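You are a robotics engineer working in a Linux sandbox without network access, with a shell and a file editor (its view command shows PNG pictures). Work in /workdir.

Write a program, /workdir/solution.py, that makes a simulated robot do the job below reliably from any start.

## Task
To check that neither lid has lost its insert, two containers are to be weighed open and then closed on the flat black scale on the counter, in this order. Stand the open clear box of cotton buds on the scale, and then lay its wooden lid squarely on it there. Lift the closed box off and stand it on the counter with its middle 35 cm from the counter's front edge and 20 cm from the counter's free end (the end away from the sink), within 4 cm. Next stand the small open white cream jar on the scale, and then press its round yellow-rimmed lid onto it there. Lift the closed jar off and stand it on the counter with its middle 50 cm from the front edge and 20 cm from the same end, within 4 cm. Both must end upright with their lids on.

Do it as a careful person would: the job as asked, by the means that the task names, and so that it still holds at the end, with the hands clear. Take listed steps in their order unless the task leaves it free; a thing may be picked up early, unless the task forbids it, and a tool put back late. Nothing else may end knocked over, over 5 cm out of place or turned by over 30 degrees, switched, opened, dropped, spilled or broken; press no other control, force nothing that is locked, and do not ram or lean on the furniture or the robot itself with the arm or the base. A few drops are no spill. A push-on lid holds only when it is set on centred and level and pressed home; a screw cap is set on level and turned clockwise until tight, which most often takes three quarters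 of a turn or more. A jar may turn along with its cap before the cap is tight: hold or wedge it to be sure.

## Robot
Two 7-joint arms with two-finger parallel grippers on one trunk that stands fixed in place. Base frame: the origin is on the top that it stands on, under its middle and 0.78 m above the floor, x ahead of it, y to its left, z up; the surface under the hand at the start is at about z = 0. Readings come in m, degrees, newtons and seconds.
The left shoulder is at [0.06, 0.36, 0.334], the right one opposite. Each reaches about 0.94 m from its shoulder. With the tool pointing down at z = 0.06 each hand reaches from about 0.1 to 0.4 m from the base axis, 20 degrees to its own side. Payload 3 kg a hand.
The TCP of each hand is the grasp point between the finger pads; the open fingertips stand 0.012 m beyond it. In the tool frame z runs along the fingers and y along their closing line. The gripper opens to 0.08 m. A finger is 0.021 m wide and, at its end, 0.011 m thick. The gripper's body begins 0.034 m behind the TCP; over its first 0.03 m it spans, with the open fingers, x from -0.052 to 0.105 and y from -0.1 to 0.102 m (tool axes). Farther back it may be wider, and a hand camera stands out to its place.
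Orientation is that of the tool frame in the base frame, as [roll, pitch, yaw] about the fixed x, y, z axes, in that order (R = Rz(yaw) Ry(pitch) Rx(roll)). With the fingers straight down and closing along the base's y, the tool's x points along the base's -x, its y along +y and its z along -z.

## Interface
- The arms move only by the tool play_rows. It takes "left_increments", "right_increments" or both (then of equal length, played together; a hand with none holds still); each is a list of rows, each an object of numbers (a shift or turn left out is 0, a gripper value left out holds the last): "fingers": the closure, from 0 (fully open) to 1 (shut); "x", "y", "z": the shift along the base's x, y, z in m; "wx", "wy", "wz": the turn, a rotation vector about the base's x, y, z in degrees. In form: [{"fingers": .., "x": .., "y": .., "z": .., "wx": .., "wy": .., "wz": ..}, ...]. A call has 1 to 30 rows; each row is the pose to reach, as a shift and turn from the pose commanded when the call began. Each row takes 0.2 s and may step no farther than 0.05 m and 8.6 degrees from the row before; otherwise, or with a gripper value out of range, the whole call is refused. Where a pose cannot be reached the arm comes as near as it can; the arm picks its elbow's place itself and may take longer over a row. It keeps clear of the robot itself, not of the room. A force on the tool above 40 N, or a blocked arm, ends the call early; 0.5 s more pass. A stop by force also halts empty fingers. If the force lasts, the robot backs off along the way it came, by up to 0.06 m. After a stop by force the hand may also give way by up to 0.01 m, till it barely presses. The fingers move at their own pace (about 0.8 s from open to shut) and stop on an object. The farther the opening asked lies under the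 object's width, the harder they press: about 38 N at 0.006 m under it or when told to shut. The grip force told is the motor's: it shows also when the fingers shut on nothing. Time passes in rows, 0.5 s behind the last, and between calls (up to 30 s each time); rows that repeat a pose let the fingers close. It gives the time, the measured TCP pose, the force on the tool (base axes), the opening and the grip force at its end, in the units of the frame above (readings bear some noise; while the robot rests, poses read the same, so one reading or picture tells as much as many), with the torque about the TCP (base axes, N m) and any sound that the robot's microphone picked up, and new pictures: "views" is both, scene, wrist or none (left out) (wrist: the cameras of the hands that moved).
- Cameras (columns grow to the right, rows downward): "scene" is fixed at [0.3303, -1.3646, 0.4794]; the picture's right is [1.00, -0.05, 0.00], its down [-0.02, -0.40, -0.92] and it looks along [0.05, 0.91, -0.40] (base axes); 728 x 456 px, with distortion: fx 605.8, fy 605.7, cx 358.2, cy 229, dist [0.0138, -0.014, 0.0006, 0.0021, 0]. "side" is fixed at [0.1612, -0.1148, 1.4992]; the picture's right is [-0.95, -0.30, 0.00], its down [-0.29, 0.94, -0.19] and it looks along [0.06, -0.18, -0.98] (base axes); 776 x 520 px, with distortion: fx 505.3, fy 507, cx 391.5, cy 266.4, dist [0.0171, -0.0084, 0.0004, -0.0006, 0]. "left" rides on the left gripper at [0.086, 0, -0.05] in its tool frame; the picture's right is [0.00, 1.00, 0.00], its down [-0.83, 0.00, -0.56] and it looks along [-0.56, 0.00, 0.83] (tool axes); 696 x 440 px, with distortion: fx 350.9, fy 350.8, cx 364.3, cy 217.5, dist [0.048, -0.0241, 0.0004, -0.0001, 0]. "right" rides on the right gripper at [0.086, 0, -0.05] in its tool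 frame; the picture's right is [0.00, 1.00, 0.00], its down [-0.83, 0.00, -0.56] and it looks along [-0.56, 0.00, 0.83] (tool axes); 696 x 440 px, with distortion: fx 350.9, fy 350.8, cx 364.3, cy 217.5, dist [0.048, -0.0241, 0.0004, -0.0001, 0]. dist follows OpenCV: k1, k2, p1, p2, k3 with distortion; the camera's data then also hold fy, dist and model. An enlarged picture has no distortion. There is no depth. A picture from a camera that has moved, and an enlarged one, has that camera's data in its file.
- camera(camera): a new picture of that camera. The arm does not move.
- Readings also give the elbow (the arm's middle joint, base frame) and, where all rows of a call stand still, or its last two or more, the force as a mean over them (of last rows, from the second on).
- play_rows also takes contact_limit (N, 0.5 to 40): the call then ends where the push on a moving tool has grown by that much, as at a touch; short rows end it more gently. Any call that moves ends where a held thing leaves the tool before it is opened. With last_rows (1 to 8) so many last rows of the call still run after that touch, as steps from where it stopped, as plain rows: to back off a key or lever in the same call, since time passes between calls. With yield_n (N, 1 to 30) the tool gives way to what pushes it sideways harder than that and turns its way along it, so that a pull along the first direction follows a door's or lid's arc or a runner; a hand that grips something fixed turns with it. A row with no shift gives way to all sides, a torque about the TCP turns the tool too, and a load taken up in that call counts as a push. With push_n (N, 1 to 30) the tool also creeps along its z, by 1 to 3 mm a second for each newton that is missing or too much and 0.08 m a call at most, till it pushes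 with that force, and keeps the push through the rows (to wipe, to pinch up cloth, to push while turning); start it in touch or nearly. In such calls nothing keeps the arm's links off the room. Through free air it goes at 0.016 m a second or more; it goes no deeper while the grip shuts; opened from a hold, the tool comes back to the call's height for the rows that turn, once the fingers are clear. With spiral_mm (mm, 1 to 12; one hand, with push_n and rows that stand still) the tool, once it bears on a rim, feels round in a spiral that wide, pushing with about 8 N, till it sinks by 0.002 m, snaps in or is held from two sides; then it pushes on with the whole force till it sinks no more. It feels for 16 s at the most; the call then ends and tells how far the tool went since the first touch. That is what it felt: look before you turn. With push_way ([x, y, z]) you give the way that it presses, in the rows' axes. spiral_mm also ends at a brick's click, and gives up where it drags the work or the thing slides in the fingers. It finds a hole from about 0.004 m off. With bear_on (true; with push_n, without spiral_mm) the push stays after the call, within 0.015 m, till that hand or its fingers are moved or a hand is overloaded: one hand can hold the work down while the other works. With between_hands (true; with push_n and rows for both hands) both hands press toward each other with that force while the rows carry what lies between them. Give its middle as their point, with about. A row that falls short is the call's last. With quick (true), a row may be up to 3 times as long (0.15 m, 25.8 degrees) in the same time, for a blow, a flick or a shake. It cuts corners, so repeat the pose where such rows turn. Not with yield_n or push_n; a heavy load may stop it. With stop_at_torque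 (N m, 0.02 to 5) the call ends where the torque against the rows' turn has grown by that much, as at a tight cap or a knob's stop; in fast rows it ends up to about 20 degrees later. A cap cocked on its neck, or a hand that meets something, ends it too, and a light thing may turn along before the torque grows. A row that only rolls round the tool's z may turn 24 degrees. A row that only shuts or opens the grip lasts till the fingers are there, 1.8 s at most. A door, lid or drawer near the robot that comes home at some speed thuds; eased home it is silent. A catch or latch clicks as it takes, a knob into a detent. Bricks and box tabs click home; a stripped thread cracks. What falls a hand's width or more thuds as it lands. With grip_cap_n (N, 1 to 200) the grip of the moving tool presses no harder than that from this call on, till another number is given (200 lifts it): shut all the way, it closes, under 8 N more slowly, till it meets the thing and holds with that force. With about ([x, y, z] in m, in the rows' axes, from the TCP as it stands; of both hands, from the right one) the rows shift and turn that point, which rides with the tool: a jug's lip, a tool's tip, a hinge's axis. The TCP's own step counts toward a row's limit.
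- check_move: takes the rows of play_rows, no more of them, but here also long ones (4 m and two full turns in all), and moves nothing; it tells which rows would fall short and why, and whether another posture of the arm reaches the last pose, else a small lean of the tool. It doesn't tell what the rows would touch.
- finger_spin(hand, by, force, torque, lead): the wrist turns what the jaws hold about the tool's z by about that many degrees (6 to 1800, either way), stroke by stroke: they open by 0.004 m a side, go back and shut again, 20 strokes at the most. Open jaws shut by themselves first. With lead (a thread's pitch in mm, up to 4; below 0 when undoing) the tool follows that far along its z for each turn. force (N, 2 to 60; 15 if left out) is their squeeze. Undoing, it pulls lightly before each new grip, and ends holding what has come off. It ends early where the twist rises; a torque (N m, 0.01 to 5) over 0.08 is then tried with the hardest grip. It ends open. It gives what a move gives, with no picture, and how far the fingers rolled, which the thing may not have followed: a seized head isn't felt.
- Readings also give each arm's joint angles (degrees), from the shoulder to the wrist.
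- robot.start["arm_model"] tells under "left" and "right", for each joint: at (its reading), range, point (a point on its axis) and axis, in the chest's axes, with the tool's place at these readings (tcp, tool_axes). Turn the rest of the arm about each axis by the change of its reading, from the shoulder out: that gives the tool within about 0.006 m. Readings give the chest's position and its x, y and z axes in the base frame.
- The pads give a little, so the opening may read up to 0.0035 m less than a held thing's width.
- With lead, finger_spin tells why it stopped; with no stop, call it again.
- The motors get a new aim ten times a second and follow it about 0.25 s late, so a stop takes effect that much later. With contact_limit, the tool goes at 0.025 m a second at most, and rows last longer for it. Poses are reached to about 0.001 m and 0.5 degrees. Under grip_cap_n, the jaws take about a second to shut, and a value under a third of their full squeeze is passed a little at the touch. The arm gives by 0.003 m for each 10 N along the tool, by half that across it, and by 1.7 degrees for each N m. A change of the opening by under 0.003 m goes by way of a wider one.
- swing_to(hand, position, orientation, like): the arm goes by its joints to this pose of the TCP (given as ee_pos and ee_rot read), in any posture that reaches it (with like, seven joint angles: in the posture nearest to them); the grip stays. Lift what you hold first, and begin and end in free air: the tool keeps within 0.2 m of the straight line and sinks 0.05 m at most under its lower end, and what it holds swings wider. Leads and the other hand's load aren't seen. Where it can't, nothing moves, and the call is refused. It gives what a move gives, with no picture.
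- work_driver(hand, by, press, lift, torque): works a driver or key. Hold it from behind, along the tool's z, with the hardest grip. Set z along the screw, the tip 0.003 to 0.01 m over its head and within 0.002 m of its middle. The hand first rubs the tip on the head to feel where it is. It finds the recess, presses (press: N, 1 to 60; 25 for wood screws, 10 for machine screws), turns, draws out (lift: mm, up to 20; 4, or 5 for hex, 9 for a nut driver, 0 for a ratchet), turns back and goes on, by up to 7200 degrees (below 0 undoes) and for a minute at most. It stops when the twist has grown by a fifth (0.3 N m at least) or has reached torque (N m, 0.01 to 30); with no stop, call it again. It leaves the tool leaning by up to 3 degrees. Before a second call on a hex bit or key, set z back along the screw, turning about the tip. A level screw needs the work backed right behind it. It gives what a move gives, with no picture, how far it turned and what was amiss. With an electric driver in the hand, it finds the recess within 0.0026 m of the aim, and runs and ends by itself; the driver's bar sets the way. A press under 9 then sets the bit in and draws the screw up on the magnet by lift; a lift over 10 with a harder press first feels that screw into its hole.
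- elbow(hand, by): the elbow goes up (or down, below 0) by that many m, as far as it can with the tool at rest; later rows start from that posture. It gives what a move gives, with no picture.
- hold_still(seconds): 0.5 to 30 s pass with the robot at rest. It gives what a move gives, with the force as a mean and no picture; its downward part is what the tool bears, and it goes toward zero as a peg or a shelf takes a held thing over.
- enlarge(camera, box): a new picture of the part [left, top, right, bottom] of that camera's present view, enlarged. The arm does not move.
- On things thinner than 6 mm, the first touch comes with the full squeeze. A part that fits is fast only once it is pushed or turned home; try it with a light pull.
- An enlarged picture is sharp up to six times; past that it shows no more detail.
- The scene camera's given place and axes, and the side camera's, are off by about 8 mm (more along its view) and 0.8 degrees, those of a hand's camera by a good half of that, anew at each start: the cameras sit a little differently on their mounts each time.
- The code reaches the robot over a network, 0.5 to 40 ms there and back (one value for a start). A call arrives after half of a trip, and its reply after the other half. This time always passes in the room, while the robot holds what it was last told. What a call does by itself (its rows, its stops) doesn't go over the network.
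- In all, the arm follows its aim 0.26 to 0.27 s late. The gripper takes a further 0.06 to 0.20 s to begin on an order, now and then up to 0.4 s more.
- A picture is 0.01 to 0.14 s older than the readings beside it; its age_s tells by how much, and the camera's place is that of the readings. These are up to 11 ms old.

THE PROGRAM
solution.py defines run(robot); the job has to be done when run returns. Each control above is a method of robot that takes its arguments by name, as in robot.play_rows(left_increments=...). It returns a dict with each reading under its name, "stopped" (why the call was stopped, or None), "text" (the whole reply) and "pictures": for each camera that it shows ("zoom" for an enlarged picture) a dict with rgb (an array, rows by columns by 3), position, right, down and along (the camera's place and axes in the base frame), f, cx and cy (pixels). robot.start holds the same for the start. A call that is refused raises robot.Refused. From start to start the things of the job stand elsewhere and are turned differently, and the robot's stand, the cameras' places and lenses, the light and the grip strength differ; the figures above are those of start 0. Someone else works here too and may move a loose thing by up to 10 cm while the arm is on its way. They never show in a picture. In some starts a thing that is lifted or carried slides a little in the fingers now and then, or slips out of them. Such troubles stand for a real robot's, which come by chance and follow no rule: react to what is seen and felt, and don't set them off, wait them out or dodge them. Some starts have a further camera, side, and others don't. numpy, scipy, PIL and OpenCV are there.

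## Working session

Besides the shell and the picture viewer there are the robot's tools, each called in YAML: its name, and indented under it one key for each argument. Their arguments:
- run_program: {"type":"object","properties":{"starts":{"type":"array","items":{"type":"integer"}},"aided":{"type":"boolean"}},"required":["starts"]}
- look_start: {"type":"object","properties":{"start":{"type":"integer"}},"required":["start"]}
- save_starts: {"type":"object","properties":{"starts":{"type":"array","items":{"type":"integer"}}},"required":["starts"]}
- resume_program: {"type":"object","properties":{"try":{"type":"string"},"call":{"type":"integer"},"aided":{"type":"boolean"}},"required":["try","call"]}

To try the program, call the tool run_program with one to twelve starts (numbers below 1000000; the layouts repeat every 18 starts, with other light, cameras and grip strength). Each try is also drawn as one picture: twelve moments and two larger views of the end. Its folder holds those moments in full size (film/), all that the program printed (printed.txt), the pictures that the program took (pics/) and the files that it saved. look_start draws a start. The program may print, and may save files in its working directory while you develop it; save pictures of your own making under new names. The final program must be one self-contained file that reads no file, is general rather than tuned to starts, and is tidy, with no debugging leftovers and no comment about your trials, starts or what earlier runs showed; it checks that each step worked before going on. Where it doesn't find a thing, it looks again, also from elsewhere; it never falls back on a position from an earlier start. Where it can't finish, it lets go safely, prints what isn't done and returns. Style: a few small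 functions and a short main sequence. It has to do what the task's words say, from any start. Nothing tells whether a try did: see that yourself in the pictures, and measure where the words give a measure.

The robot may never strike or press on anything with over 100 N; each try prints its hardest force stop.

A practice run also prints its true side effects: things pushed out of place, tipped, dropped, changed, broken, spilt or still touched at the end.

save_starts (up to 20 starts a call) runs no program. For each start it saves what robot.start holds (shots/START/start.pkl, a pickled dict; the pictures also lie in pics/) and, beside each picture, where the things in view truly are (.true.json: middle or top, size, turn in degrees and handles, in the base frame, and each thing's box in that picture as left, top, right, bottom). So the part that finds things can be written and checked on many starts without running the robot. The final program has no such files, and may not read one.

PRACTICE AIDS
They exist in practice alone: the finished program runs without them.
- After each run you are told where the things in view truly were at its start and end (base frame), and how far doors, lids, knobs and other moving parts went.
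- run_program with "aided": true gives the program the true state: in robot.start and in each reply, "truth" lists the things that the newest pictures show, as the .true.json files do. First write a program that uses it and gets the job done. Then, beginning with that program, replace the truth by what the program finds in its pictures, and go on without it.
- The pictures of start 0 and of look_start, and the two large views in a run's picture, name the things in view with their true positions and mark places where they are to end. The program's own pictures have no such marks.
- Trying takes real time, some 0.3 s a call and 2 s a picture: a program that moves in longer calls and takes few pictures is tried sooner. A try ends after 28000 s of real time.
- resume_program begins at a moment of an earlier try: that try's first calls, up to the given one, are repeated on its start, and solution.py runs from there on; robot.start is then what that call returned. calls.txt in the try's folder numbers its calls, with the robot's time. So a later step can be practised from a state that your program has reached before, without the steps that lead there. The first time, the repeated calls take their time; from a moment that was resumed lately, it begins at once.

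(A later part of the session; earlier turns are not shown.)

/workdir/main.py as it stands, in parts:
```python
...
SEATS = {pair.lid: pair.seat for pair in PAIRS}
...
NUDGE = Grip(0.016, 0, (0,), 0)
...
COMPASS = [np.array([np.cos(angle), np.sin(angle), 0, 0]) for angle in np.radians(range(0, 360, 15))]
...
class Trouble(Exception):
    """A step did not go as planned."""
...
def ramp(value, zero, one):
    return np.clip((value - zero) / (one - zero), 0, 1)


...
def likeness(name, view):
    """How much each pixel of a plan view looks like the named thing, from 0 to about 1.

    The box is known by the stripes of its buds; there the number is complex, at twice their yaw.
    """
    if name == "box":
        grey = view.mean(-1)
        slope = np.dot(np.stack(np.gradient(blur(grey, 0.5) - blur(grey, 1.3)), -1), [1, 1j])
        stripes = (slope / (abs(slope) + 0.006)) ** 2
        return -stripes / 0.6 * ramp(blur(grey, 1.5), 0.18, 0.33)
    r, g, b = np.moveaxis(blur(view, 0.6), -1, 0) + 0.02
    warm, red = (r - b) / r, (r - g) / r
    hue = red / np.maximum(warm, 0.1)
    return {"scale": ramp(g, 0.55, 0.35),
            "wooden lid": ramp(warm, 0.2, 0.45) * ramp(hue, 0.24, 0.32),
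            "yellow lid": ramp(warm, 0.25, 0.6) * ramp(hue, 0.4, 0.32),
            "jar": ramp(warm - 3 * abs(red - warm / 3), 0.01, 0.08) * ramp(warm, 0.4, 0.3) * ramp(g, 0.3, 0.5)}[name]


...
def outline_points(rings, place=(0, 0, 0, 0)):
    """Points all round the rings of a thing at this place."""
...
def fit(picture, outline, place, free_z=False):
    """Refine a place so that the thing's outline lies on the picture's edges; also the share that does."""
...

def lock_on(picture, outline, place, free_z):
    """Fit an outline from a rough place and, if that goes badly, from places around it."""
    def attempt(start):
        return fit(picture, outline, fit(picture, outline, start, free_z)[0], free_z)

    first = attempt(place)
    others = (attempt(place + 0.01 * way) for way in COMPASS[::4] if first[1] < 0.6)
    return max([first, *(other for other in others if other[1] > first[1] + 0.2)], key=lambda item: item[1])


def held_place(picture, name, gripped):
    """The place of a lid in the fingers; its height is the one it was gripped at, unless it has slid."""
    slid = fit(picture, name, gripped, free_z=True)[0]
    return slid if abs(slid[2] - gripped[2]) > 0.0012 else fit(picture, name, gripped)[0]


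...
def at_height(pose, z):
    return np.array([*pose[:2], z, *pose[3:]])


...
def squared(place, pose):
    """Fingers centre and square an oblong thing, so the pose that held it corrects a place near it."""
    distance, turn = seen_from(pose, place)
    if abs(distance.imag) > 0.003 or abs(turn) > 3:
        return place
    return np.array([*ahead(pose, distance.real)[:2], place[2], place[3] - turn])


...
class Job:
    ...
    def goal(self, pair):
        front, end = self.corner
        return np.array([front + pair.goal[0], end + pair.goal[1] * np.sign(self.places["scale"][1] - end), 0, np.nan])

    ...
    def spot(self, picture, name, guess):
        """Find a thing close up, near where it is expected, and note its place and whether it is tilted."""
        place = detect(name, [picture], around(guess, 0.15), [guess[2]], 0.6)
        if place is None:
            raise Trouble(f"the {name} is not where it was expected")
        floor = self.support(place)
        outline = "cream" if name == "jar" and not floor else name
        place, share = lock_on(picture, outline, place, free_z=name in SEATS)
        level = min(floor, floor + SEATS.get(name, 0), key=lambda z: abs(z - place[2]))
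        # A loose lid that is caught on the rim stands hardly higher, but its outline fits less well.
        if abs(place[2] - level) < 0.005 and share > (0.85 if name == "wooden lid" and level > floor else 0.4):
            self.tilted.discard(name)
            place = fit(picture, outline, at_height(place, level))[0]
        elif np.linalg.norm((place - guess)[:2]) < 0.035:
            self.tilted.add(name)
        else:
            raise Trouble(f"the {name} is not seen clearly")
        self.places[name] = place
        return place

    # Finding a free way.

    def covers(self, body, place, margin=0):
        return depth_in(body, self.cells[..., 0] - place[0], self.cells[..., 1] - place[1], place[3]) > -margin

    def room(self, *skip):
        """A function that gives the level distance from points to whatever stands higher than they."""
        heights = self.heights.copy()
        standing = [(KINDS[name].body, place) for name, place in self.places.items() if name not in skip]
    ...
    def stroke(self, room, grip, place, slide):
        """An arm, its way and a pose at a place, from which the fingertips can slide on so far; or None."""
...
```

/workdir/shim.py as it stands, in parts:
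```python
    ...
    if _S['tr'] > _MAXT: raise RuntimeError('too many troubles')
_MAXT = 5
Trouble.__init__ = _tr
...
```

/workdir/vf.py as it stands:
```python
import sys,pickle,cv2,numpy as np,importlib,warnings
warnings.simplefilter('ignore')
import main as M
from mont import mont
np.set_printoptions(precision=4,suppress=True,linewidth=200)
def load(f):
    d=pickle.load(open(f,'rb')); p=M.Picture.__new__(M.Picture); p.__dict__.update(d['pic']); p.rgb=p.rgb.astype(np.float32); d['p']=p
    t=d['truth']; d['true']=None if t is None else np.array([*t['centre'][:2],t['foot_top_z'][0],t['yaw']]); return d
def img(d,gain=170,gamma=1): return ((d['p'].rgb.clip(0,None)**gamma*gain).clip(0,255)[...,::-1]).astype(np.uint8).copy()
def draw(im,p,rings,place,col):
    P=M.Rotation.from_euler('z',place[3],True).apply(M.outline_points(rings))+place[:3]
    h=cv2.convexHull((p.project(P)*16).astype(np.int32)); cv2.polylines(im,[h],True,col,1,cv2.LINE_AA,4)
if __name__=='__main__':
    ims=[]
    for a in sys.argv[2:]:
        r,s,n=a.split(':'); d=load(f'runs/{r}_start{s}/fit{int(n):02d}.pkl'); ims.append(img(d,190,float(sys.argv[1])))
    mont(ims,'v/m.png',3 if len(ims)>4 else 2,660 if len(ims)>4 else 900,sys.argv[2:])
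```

View /workdir/v/m.png

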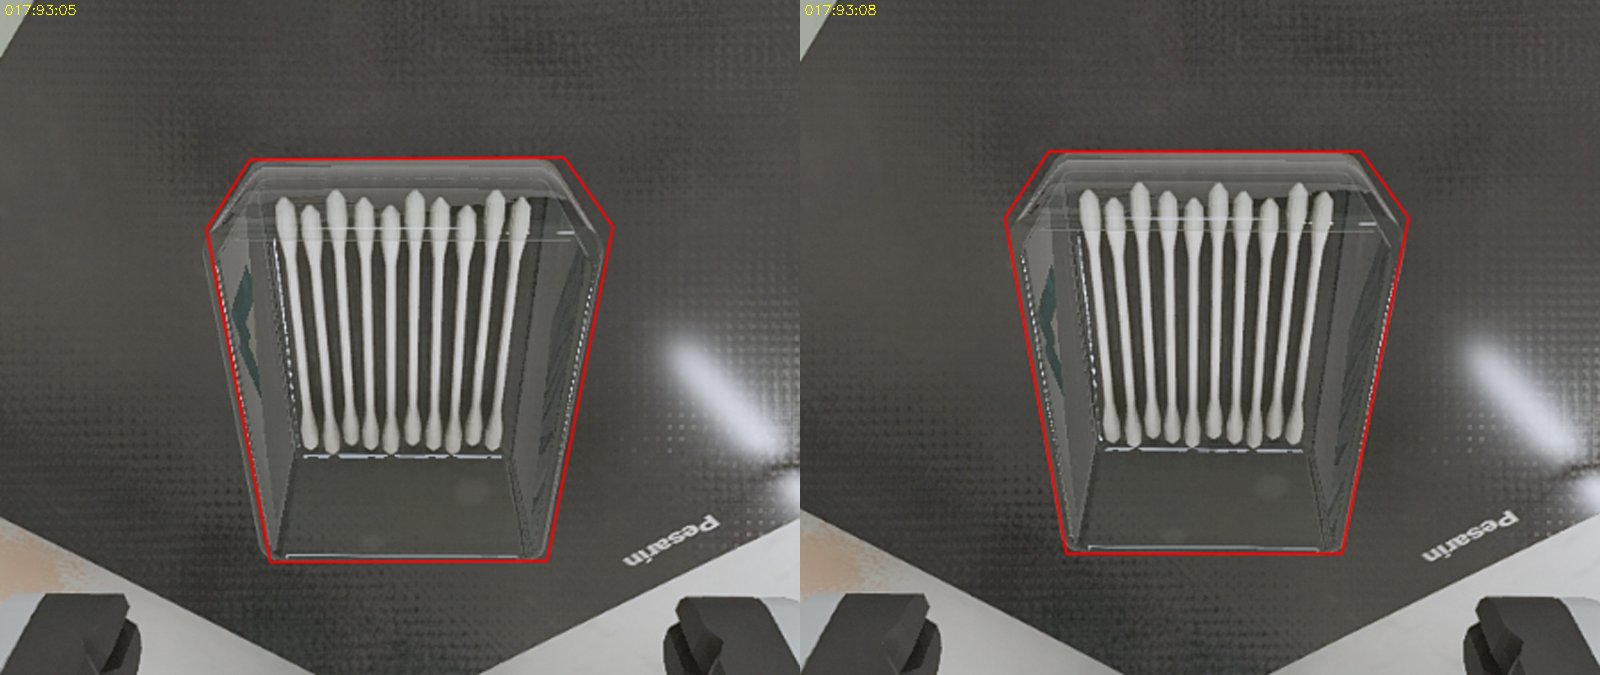

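```bash
cd /workdir; python - <<'E'
s=open('main.py').read()
a=s.index('def lock_on'); b=s.index('def held_place')
s=s[:a]+'''def lock_on(picture, outline, starts, free_z):
    """The best fit that can be had from several rough places, and its share."""
    fits = [fit(picture, outline, fit(picture, outline, start, free_z)[0], free_z) for start in starts]
    return max(fits, key=lambda item: item[1])


'''+s[b:]
a=s.index('        place, share = lock_on('); b=s.index('    # Finding a free way.')
s=s[:a]+'''        # The jar's pale colour tells its place only to a centimetre.
        starts = [place] + [place + 0.01 * way for way in COMPASS[::4] if name == "jar"]
        place, share = lock_on(picture, outline, starts, free_z=name in SEATS)
        level = min(floor, floor + SEATS.get(name, 0), key=lambda z: abs(z - place[2]))
        # A loose lid that is caught on the rim stands hardly higher, but its outline fits less well.
        if abs(place[2] - level) < 0.005 and share > (0.85 if name == "wooden lid" and level > floor else 0.4):
            self.tilted.discard(name)
            place = fit(picture, outline, at_height(place, level))[0]
        elif np.linalg.norm((place - guess)[:2]) > 0.035:
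            raise Trouble(f"the {name} is not seen clearly")
        elif name in SEATS:
            self.tilted.add(name)
        self.places[name] = place
        return place

'''+s[b:]
open('main.py','w').write(s)
E
(timeout 570 python t22.py '017_*' > v/a.txt 2>&1 & timeout 570 python t22.py '01[45]_*' > v/b.txt 2>&1; wait); cat v/a.txt v/b.txt; cat variant.py
```

```text
runs/017_start96/fit30.pkl jar 9.8 set() tilt None [ 0.0536 -0.1492  0.      0.    ] [ 0.0634 -0.1488  0.      0.    ] 0.28
runs/017_start96/fit32.pkl jar 13.7 set() tilt None [ 0.053 -0.149  0.     0.   ] [ 0.0655 -0.1547  0.      0.    ] 0.34
runs/017_start99/fit30.pkl jar 16.7 set() tilt None [0.0155 0.2072 0.     0.    ] [0.03   0.1989 0.     0.    ] 0.45
box 39 0.0 0.1
wooden lid 73 0.0 0.9
cream 18 0.0 16.7
jar 22 0.0 0.1
yellow lid 44 0.0 0.0
runs/014_start40/fit11.pkl wooden lid 1.3 {'wooden lid'} tilt 3 [ 0.2816 -0.0398  0.0635 -0.4   ] [ 0.281 -0.041  0.06   0.   ] 0.79
runs/014_start40/fit12.pkl wooden lid 1.7 {'wooden lid'} tilt 3 [ 0.2796 -0.04    0.0612 -0.4   ] [ 0.281 -0.041  0.06   0.   ] 0.66
runs/014_start40/fit14.pkl wooden lid 0.3 {'wooden lid'} tilt 3 [ 0.2812 -0.0412  0.0601  0.2   ] [ 0.281 -0.041  0.06   0.   ] 0.54
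runs/014_start40/fit16.pkl wooden lid 0.9 {'wooden lid'} tilt 3 [  0.2921  -0.3009   0.0355 -14.2   ] [  0.292  -0.3     0.036 -15.   ] 0.57
runs/014_start40/fit25.pkl yellow lid 1.2 {'yellow lid'} tilt 11 [ 0.2871 -0.0448  0.0682  0.    ] [ 0.287 -0.046  0.062  1.   ] 0.26
runs/014_start40/fit27.pkl yellow lid 0.9 {'yellow lid'} tilt 11 [ 0.2862 -0.0463  0.0754  0.    ] [ 0.287 -0.046  0.062  1.   ] 0.39
runs/014_start40/fit34.pkl yellow lid 3.1 set() tilt 6 [ 0.2847 -0.0374  0.067   0.    ] [ 0.283 -0.04   0.067  4.   ] 0.61
runs/015_start28/fit41.pkl box 6.1 set() tilt 17 [  0.2973  -0.2765   0.     -40.6   ] [  0.3    -0.271   0.    -43.   ] 0.44
runs/015_start28/fit44.pkl box 6.7 set() tilt 16 [  0.2958  -0.2793   0.     -45.3   ] [  0.298  -0.273   0.    -49.   ] 0.43
runs/015_start28/fit47.pkl box 5.0 set() tilt 16 [  0.2953  -0.2784   0.     -51.8   ] [  0.299  -0.275   0.    -53.   ] 0.51
runs/015_start28/fit50.pkl box 15.1 set() tilt 16 [  0.3044  -0.2907   0.     -56.4   ] [  0.298  -0.277   0.    -57.   ] 0.28
runs/015_start28/fit52.pkl box 14.2 set() tilt 16 [  0.3117  -0.2809   0.     -55.2   ] [  0.298  -0.277   0.    -57.   ] 0.44
runs/015_start28/fit55.pkl box 12.5 set() tilt 16 [  0.2963  -0.2894   0.     -65.6   ] [  0.298  -0.277   0.    -57.   ] 0.5
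runs/015_start33/fit13.pkl wooden lid 24.2 {'wooden lid'} tilt 0 [ 0.3198  0.0481  0.0364 70.2   ] [  0.327   0.025   0.064 -20.   ] 0.82
runs/015_start33/fit15.pkl wooden lid 43.9 set() tilt 0 [ 0.3706  0.0299  0.024  70.2   ] [  0.327   0.025   0.064 -20.   ] 0.68
runs/015_start33/fit17.pkl wooden lid 18.1 {'wooden lid'} tilt 0 [ 0.3249  0.043   0.0374 70.1   ] [  0.327   0.025   0.064 -20.   ] 0.82
runs/015_start33/fit54.pkl yellow lid 5.7 {'yellow lid'} tilt 27 [ 0.4426 -0.0499  0.0199  0.    ] [ 0.437 -0.051  0.     1.   ] 0.22
runs/015_start33/fit56.pkl yellow lid 6.8 {'yellow lid'} tilt 27 [ 0.4318 -0.0466  0.019   0.    ] [ 0.437 -0.051  0.     1.   ] 0.22
runs/015_start33/fit58.pkl yellow lid 12.9 {'yellow lid'} tilt 27 [ 0.449  -0.0463  0.005   0.    ] [ 0.437 -0.051  0.     1.   ] 0.36
runs/015_start33/fit60.pkl yellow lid 6.2 {'yellow lid'} tilt 27 [ 0.433  -0.0463  0.0179  0.    ] [ 0.437 -0.051  0.     1.   ] 0.18
runs/015_start33/fit62.pkl yellow lid 6.0 {'yellow lid'} tilt 27 [ 0.4429 -0.0498  0.0195  0.    ] [ 0.437 -0.051  0.     1.   ] 0.22
runs/015_start41/fit16.pkl wooden lid 6.5 set() tilt 22 [  0.4525  -0.0049   0.     -89.9   ] [  0.446  -0.005  -0.002 180.   ] 0.67
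runs/015_start41/fit18.pkl wooden lid 5.3 {'wooden lid'} tilt 22 [ 0.4443  0.      0.0094 89.9   ] [  0.446  -0.005  -0.002 180.   ] 0.68
runs/015_start41/fit20.pkl wooden lid 9.1 {'wooden lid'} tilt 20 [  0.4565  -0.0092   0.005  -90.2   ] [   0.451   -0.002   -0.002 -180.   ] 0.3
runs/015_start41/fit22.pkl wooden lid 7.3 {'wooden lid'} tilt 20 [ 0.4514 -0.0093  0.0064 89.8   ] [   0.451   -0.002   -0.002 -180.   ] 0.67
runs/015_start41/fit24.pkl wooden lid 13.4 set() tilt 19 [  0.4614  -0.0132   0.     -89.5   ] [   0.454   -0.002   -0.002 -180.   ] 0.45
runs/015_start41/fit26.pkl wooden lid 7.7 {'wooden lid'} tilt 19 [ 0.4533 -0.0097  0.0075 90.    ] [   0.454   -0.002   -0.002 -180.   ] 0.65
runs/015_start41/fit28.pkl wooden lid 10.7 {'wooden lid'} tilt 19 [  0.458   -0.0123   0.008  -91.6   ] [   0.455   -0.002   -0.002 -180.   ] 0.42
runs/015_start41/fit30.pkl wooden lid 7.7 {'wooden lid'} tilt 19 [ 0.454  -0.0096  0.0076 89.8   ] [   0.455   -0.002   -0.002 -180.   ] 0.68
runs/015_start41/fit32.pkl wooden lid 10.7 {'wooden lid'} tilt 18 [  0.4598  -0.0124   0.0077 -91.8   ] [   0.457   -0.002   -0.002 -180.   ] 0.34
runs/015_start41/fit34.pkl wooden lid 7.7 {'wooden lid'} tilt 18 [ 0.4555 -0.0096  0.0077 89.8   ] [   0.457   -0.002   -0.002 -180.   ] 0.64
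runs/015_start41/fit36.pkl wooden lid 12.0 set() tilt 18 [  0.4654  -0.0115   0.     -90.9   ] [  0.458  -0.002  -0.002 180.   ] 0.42
runs/015_start41/fit38.pkl wooden lid 7.4 {'wooden lid'} tilt 18 [ 0.4563 -0.0092  0.0087 90.1   ] [  0.458  -0.002  -0.002 180.   ] 0.64
runs/015_start41/fit40.pkl wooden lid 12.6 set() tilt 14 [ 0.4724 -0.0082  0.     89.4   ] [  0.465   0.002  -0.001 180.   ] 0.59
runs/015_start41/fit42.pkl wooden lid 7.9 set() tilt 14 [ 0.4728  0.0031  0.     -3.5   ] [  0.465   0.002  -0.001 180.   ] 0.54
runs/015_start41/fit51.pkl wooden lid 7.3 {'wooden lid'} tilt 0 [ 0.4745  0.0007 -0.0074  0.    ] [  0.468   0.004   0.    180.   ] 0.74
runs/015_start43/fit04.pkl box 8.3 set() tilt 18 [ 0.4487  0.1619  0.     -4.9   ] [0.456 0.158 0.    1.   ] 0.43
runs/015_start43/fit07.pkl box 8.0 set() tilt 18 [ 0.4488  0.1615  0.     -4.5   ] [0.456 0.158 0.    1.   ] 0.38
runs/015_start43/fit10.pkl box 9.0 set() tilt 18 [ 0.4479  0.162   0.     -4.7   ] [0.456 0.158 0.    1.   ] 0.41
runs/015_start43/fit13.pkl box 8.2 set() tilt 17 [ 0.4529  0.1604  0.     -3.8   ] [ 0.461  0.159  0.    -4.   ] 0.49
runs/015_start43/fit16.pkl box 6.0 set() tilt 16 [0.458  0.1645 0.     0.6   ] [ 0.462  0.16   0.    -4.   ] 0.6
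runs/015_start43/fit19.pkl box 6.5 set() tilt 16 [0.4595 0.1583 0.     1.1   ] [ 0.464  0.163  0.    -3.   ] 0.48
runs/015_start43/fit22.pkl box 6.8 set() tilt 16 [ 0.4606  0.1642  0.     -8.3   ] [ 0.467  0.162  0.    -1.   ] 0.57
runs/015_start56/fit04.pkl box 6.7 set() tilt 20 [ 0.4443  0.0526  0.     -3.1   ] [0.451 0.052 0.    0.   ] 0.45
runs/015_start56/fit06.pkl box 5.4 set() tilt 20 [ 0.4556  0.0549  0.     -0.6   ] [0.451 0.052 0.    0.   ] 0.49
runs/015_start56/fit09.pkl box 7.1 set() tilt 18 [ 0.4609  0.0526  0.     -0.4   ] [ 0.454  0.051  0.    -3.   ] 0.48
runs/015_start56/fit12.pkl box 6.4 set() tilt 18 [ 0.4616  0.053   0.     -0.3   ] [ 0.456  0.05   0.    -3.   ] 0.51
runs/015_start56/fit15.pkl box 5.9 set() tilt 18 [ 0.4627  0.0517  0.     -0.2   ] [ 0.457  0.05   0.    -3.   ] 0.46
runs/015_start56/fit18.pkl box 6.8 set() tilt 17 [ 0.4644  0.0478  0.     -0.9   ] [ 0.458  0.05   0.    -3.   ] 0.54
runs/015_start56/fit21.pkl box 7.7 set() tilt 17 [ 0.4648  0.0517  0.     -1.    ] [ 0.458  0.048  0.    -3.   ] 0.46
box 53 1.7 15.1
wooden lid 55 1.4 43.9
cream 6 1.3 2.3
jar 10 1.0 2.0
yellow lid 20 1.4 12.9

_run2 = run
_DROPS = {(0.265, 0.18): [('wooden lid', 0, 'edge', 0.015), ('wooden lid', 0, 'mid', 0.062), ('yellow lid', 0, 'edge', 0.012), ('yellow lid', 0, 'mid', 0.05)],
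          (0.213, 0.217): [('yellow lid', 0, 'edge', 0.022), ('wooden lid', 0, 'mid', 0.05), ('wooden lid', 0, 'edge', 0.03), ('yellow lid', 0, 'mid', 0.04)],
          (0.173, 0.153): [("box", 0, "edge", 0.012), ("jar", 0, "edge", 0.028)],
          (0.159, 0.174): [('wooden lid', 1, 'edge', 0.012), ('yellow lid', 1, 'edge', 0.01)],
          (0.111, -0.226): [("yellow lid", 1, "edge", 0.02)],
          (0.174, 0.247): [('box', 0, 'edge', 0.025), ('wooden lid', 1, 'edge', 0.025)]}
def run(robot):
    global _MAXT
    at = {t['name']: np.array(t['centre'][:2]) for t in robot.start['truth'] if 'centre' in t}
    todo = next((v for k, v in _DROPS.items() if 'body butter jar' in at and np.linalg.norm(at['body butter jar'] - k) < 0.004), [])
    _MAXT = len(todo) + 4
    pick, go, now = Job.pick, Arm.go, {}
    def pick2(self, plan, name, body, below=0):
        r = pick(self, plan, name, body, below); now.update(job=self, name=name, closed=int(below > 0), grip=plan.grip); return r
    def go2(self, *path, step=0.04, **o):
        if self.trail and step == 0.03:
            for d in todo:
                if d[:2] == (now['name'], now['closed']):
                    P = dense([self.pose, *path], 0.002); c = np.array([ahead(p, -now['grip'].ahead)[:2] for p in P]) - now['job'].places['scale'][:2]
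                    m = (abs(c).max(1) - 0.15 if d[2] == 'edge' else np.linalg.norm(c, axis=1)) - d[3]
                    i = np.nonzero(m[1:] * m[:-1] <= 0)[0]
                    if len(i):
                        todo.remove(d); go(self, *P[:i[0]:12], P[i[0]]); self.grip(0)
                        self.shoot(self.pose + 0.05 * UP)
                        raise Trouble(f'let fall {d} now {_S["truth"].get(d[0], {}).get("centre")} tilt {_S["truth"].get(d[0], {}).get("tilt")}')
        return go(self, *path, step=step, **o)
    Job.pick, Arm.go = pick2, go2
    _run2(robot)
```

```bash
cd /workdir; awk 'length>115 {print NR": "length": "$0}' main.py; python -m pyflakes main.py 2>&1 | head; wc -l main.py
```

```text
162: 117:             "jar": ramp(warm - 3 * abs(red - warm / 3), 0.01, 0.08) * ramp(warm, 0.4, 0.3) * ramp(g, 0.3, 0.5)}[name]
381: 117:             last = min(turn, turn * (1 - 360 / max(np.linalg.norm(turn), 1)), key=lambda t: np.linalg.norm(t - last))
544: 119:         return np.array([front + pair.goal[0], end + pair.goal[1] * np.sign(self.places["scale"][1] - end), 0, np.nan])
741: 125:             clear = min(room(outline_points([body._replace(z=0.003)], place + shift * part)).min() for part in (0.4, 0.7, 1))
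787: 122:         found = self.stroke(self.room(name), NUDGE, at_height(place - 0.075 * away, self.places[prop][2] + edge.z), slide)
843: 119:             container = squared(container, self.let_go[pair.container]) if pair.container in self.let_go else container
python3.13: No module named pyflakes
920 main.py
```

```bash
cd /workdir; python - <<'E'
s=open('main.py').read()
def rep(a,b):
    global s
    assert s.count(a)==1,a
    s=s.replace(a,b)
rep('''            "jar": ramp(warm - 3 * abs(red - warm / 3), 0.01, 0.08) * ramp(warm, 0.4, 0.3) * ramp(g, 0.3, 0.5)}[name]''',
'''            "jar": ramp(cream, 0.01, 0.08) * ramp(warm, 0.4, 0.3) * ramp(g, 0.3, 0.5)}[name]''')
rep('''    hue = red / np.maximum(warm, 0.1)
''','''    hue, cream = red / np.maximum(warm, 0.1), warm - 3 * abs(red - warm / 3)
''')
rep('''            last = min(turn, turn * (1 - 360 / max(np.linalg.norm(turn), 1)), key=lambda t: np.linalg.norm(t - last))
''','''            other_way = turn * (1 - 360 / max(np.linalg.norm(turn), 1))
            last = min(turn, other_way, key=lambda option: np.linalg.norm(option - last))
''')
rep('''        return np.array([front + pair.goal[0], end + pair.goal[1] * np.sign(self.places["scale"][1] - end), 0, np.nan])
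''','''        inward = np.sign(self.places["scale"][1] - end)
        return np.array([front + pair.goal[0], end + pair.goal[1] * inward, 0, np.nan])
''')
rep('''            clear = min(room(outline_points([body._replace(z=0.003)], place + shift * part)).min() for part in (0.4, 0.7, 1))
''','''            foot = [body._replace(z=0.003)]
            clear = min(room(outline_points(foot, place + shift * part)).min() for part in (0.4, 0.7, 1))
''')
rep('''        found = self.stroke(self.room(name), NUDGE, at_height(place - 0.075 * away, self.places[prop][2] + edge.z), slide)
''','''        behind = at_height(place - 0.075 * away, self.places[prop][2] + edge.z)
        found = self.stroke(self.room(name), NUDGE, behind, slide)
''')
rep('''            container = squared(container, self.let_go[pair.container]) if pair.container in self.let_go else container
''','''            if pair.container in self.let_go:
                container = squared(container, self.let_go[pair.container])
''')
open('main.py','w').write(s)
E
awk 'length>115 {print NR": "length": "$0}' main.py; cp main.py main_v5.py; cat main.py shim.py | sed 's/^_MAXT = 5/_MAXT = 8/' > solution.py; python -c "import solution"; du -sh runs; df -h . | tail -1
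```

```text
5.5G	runs
/dev/vda        252G  7.2G   74G   9% /
```

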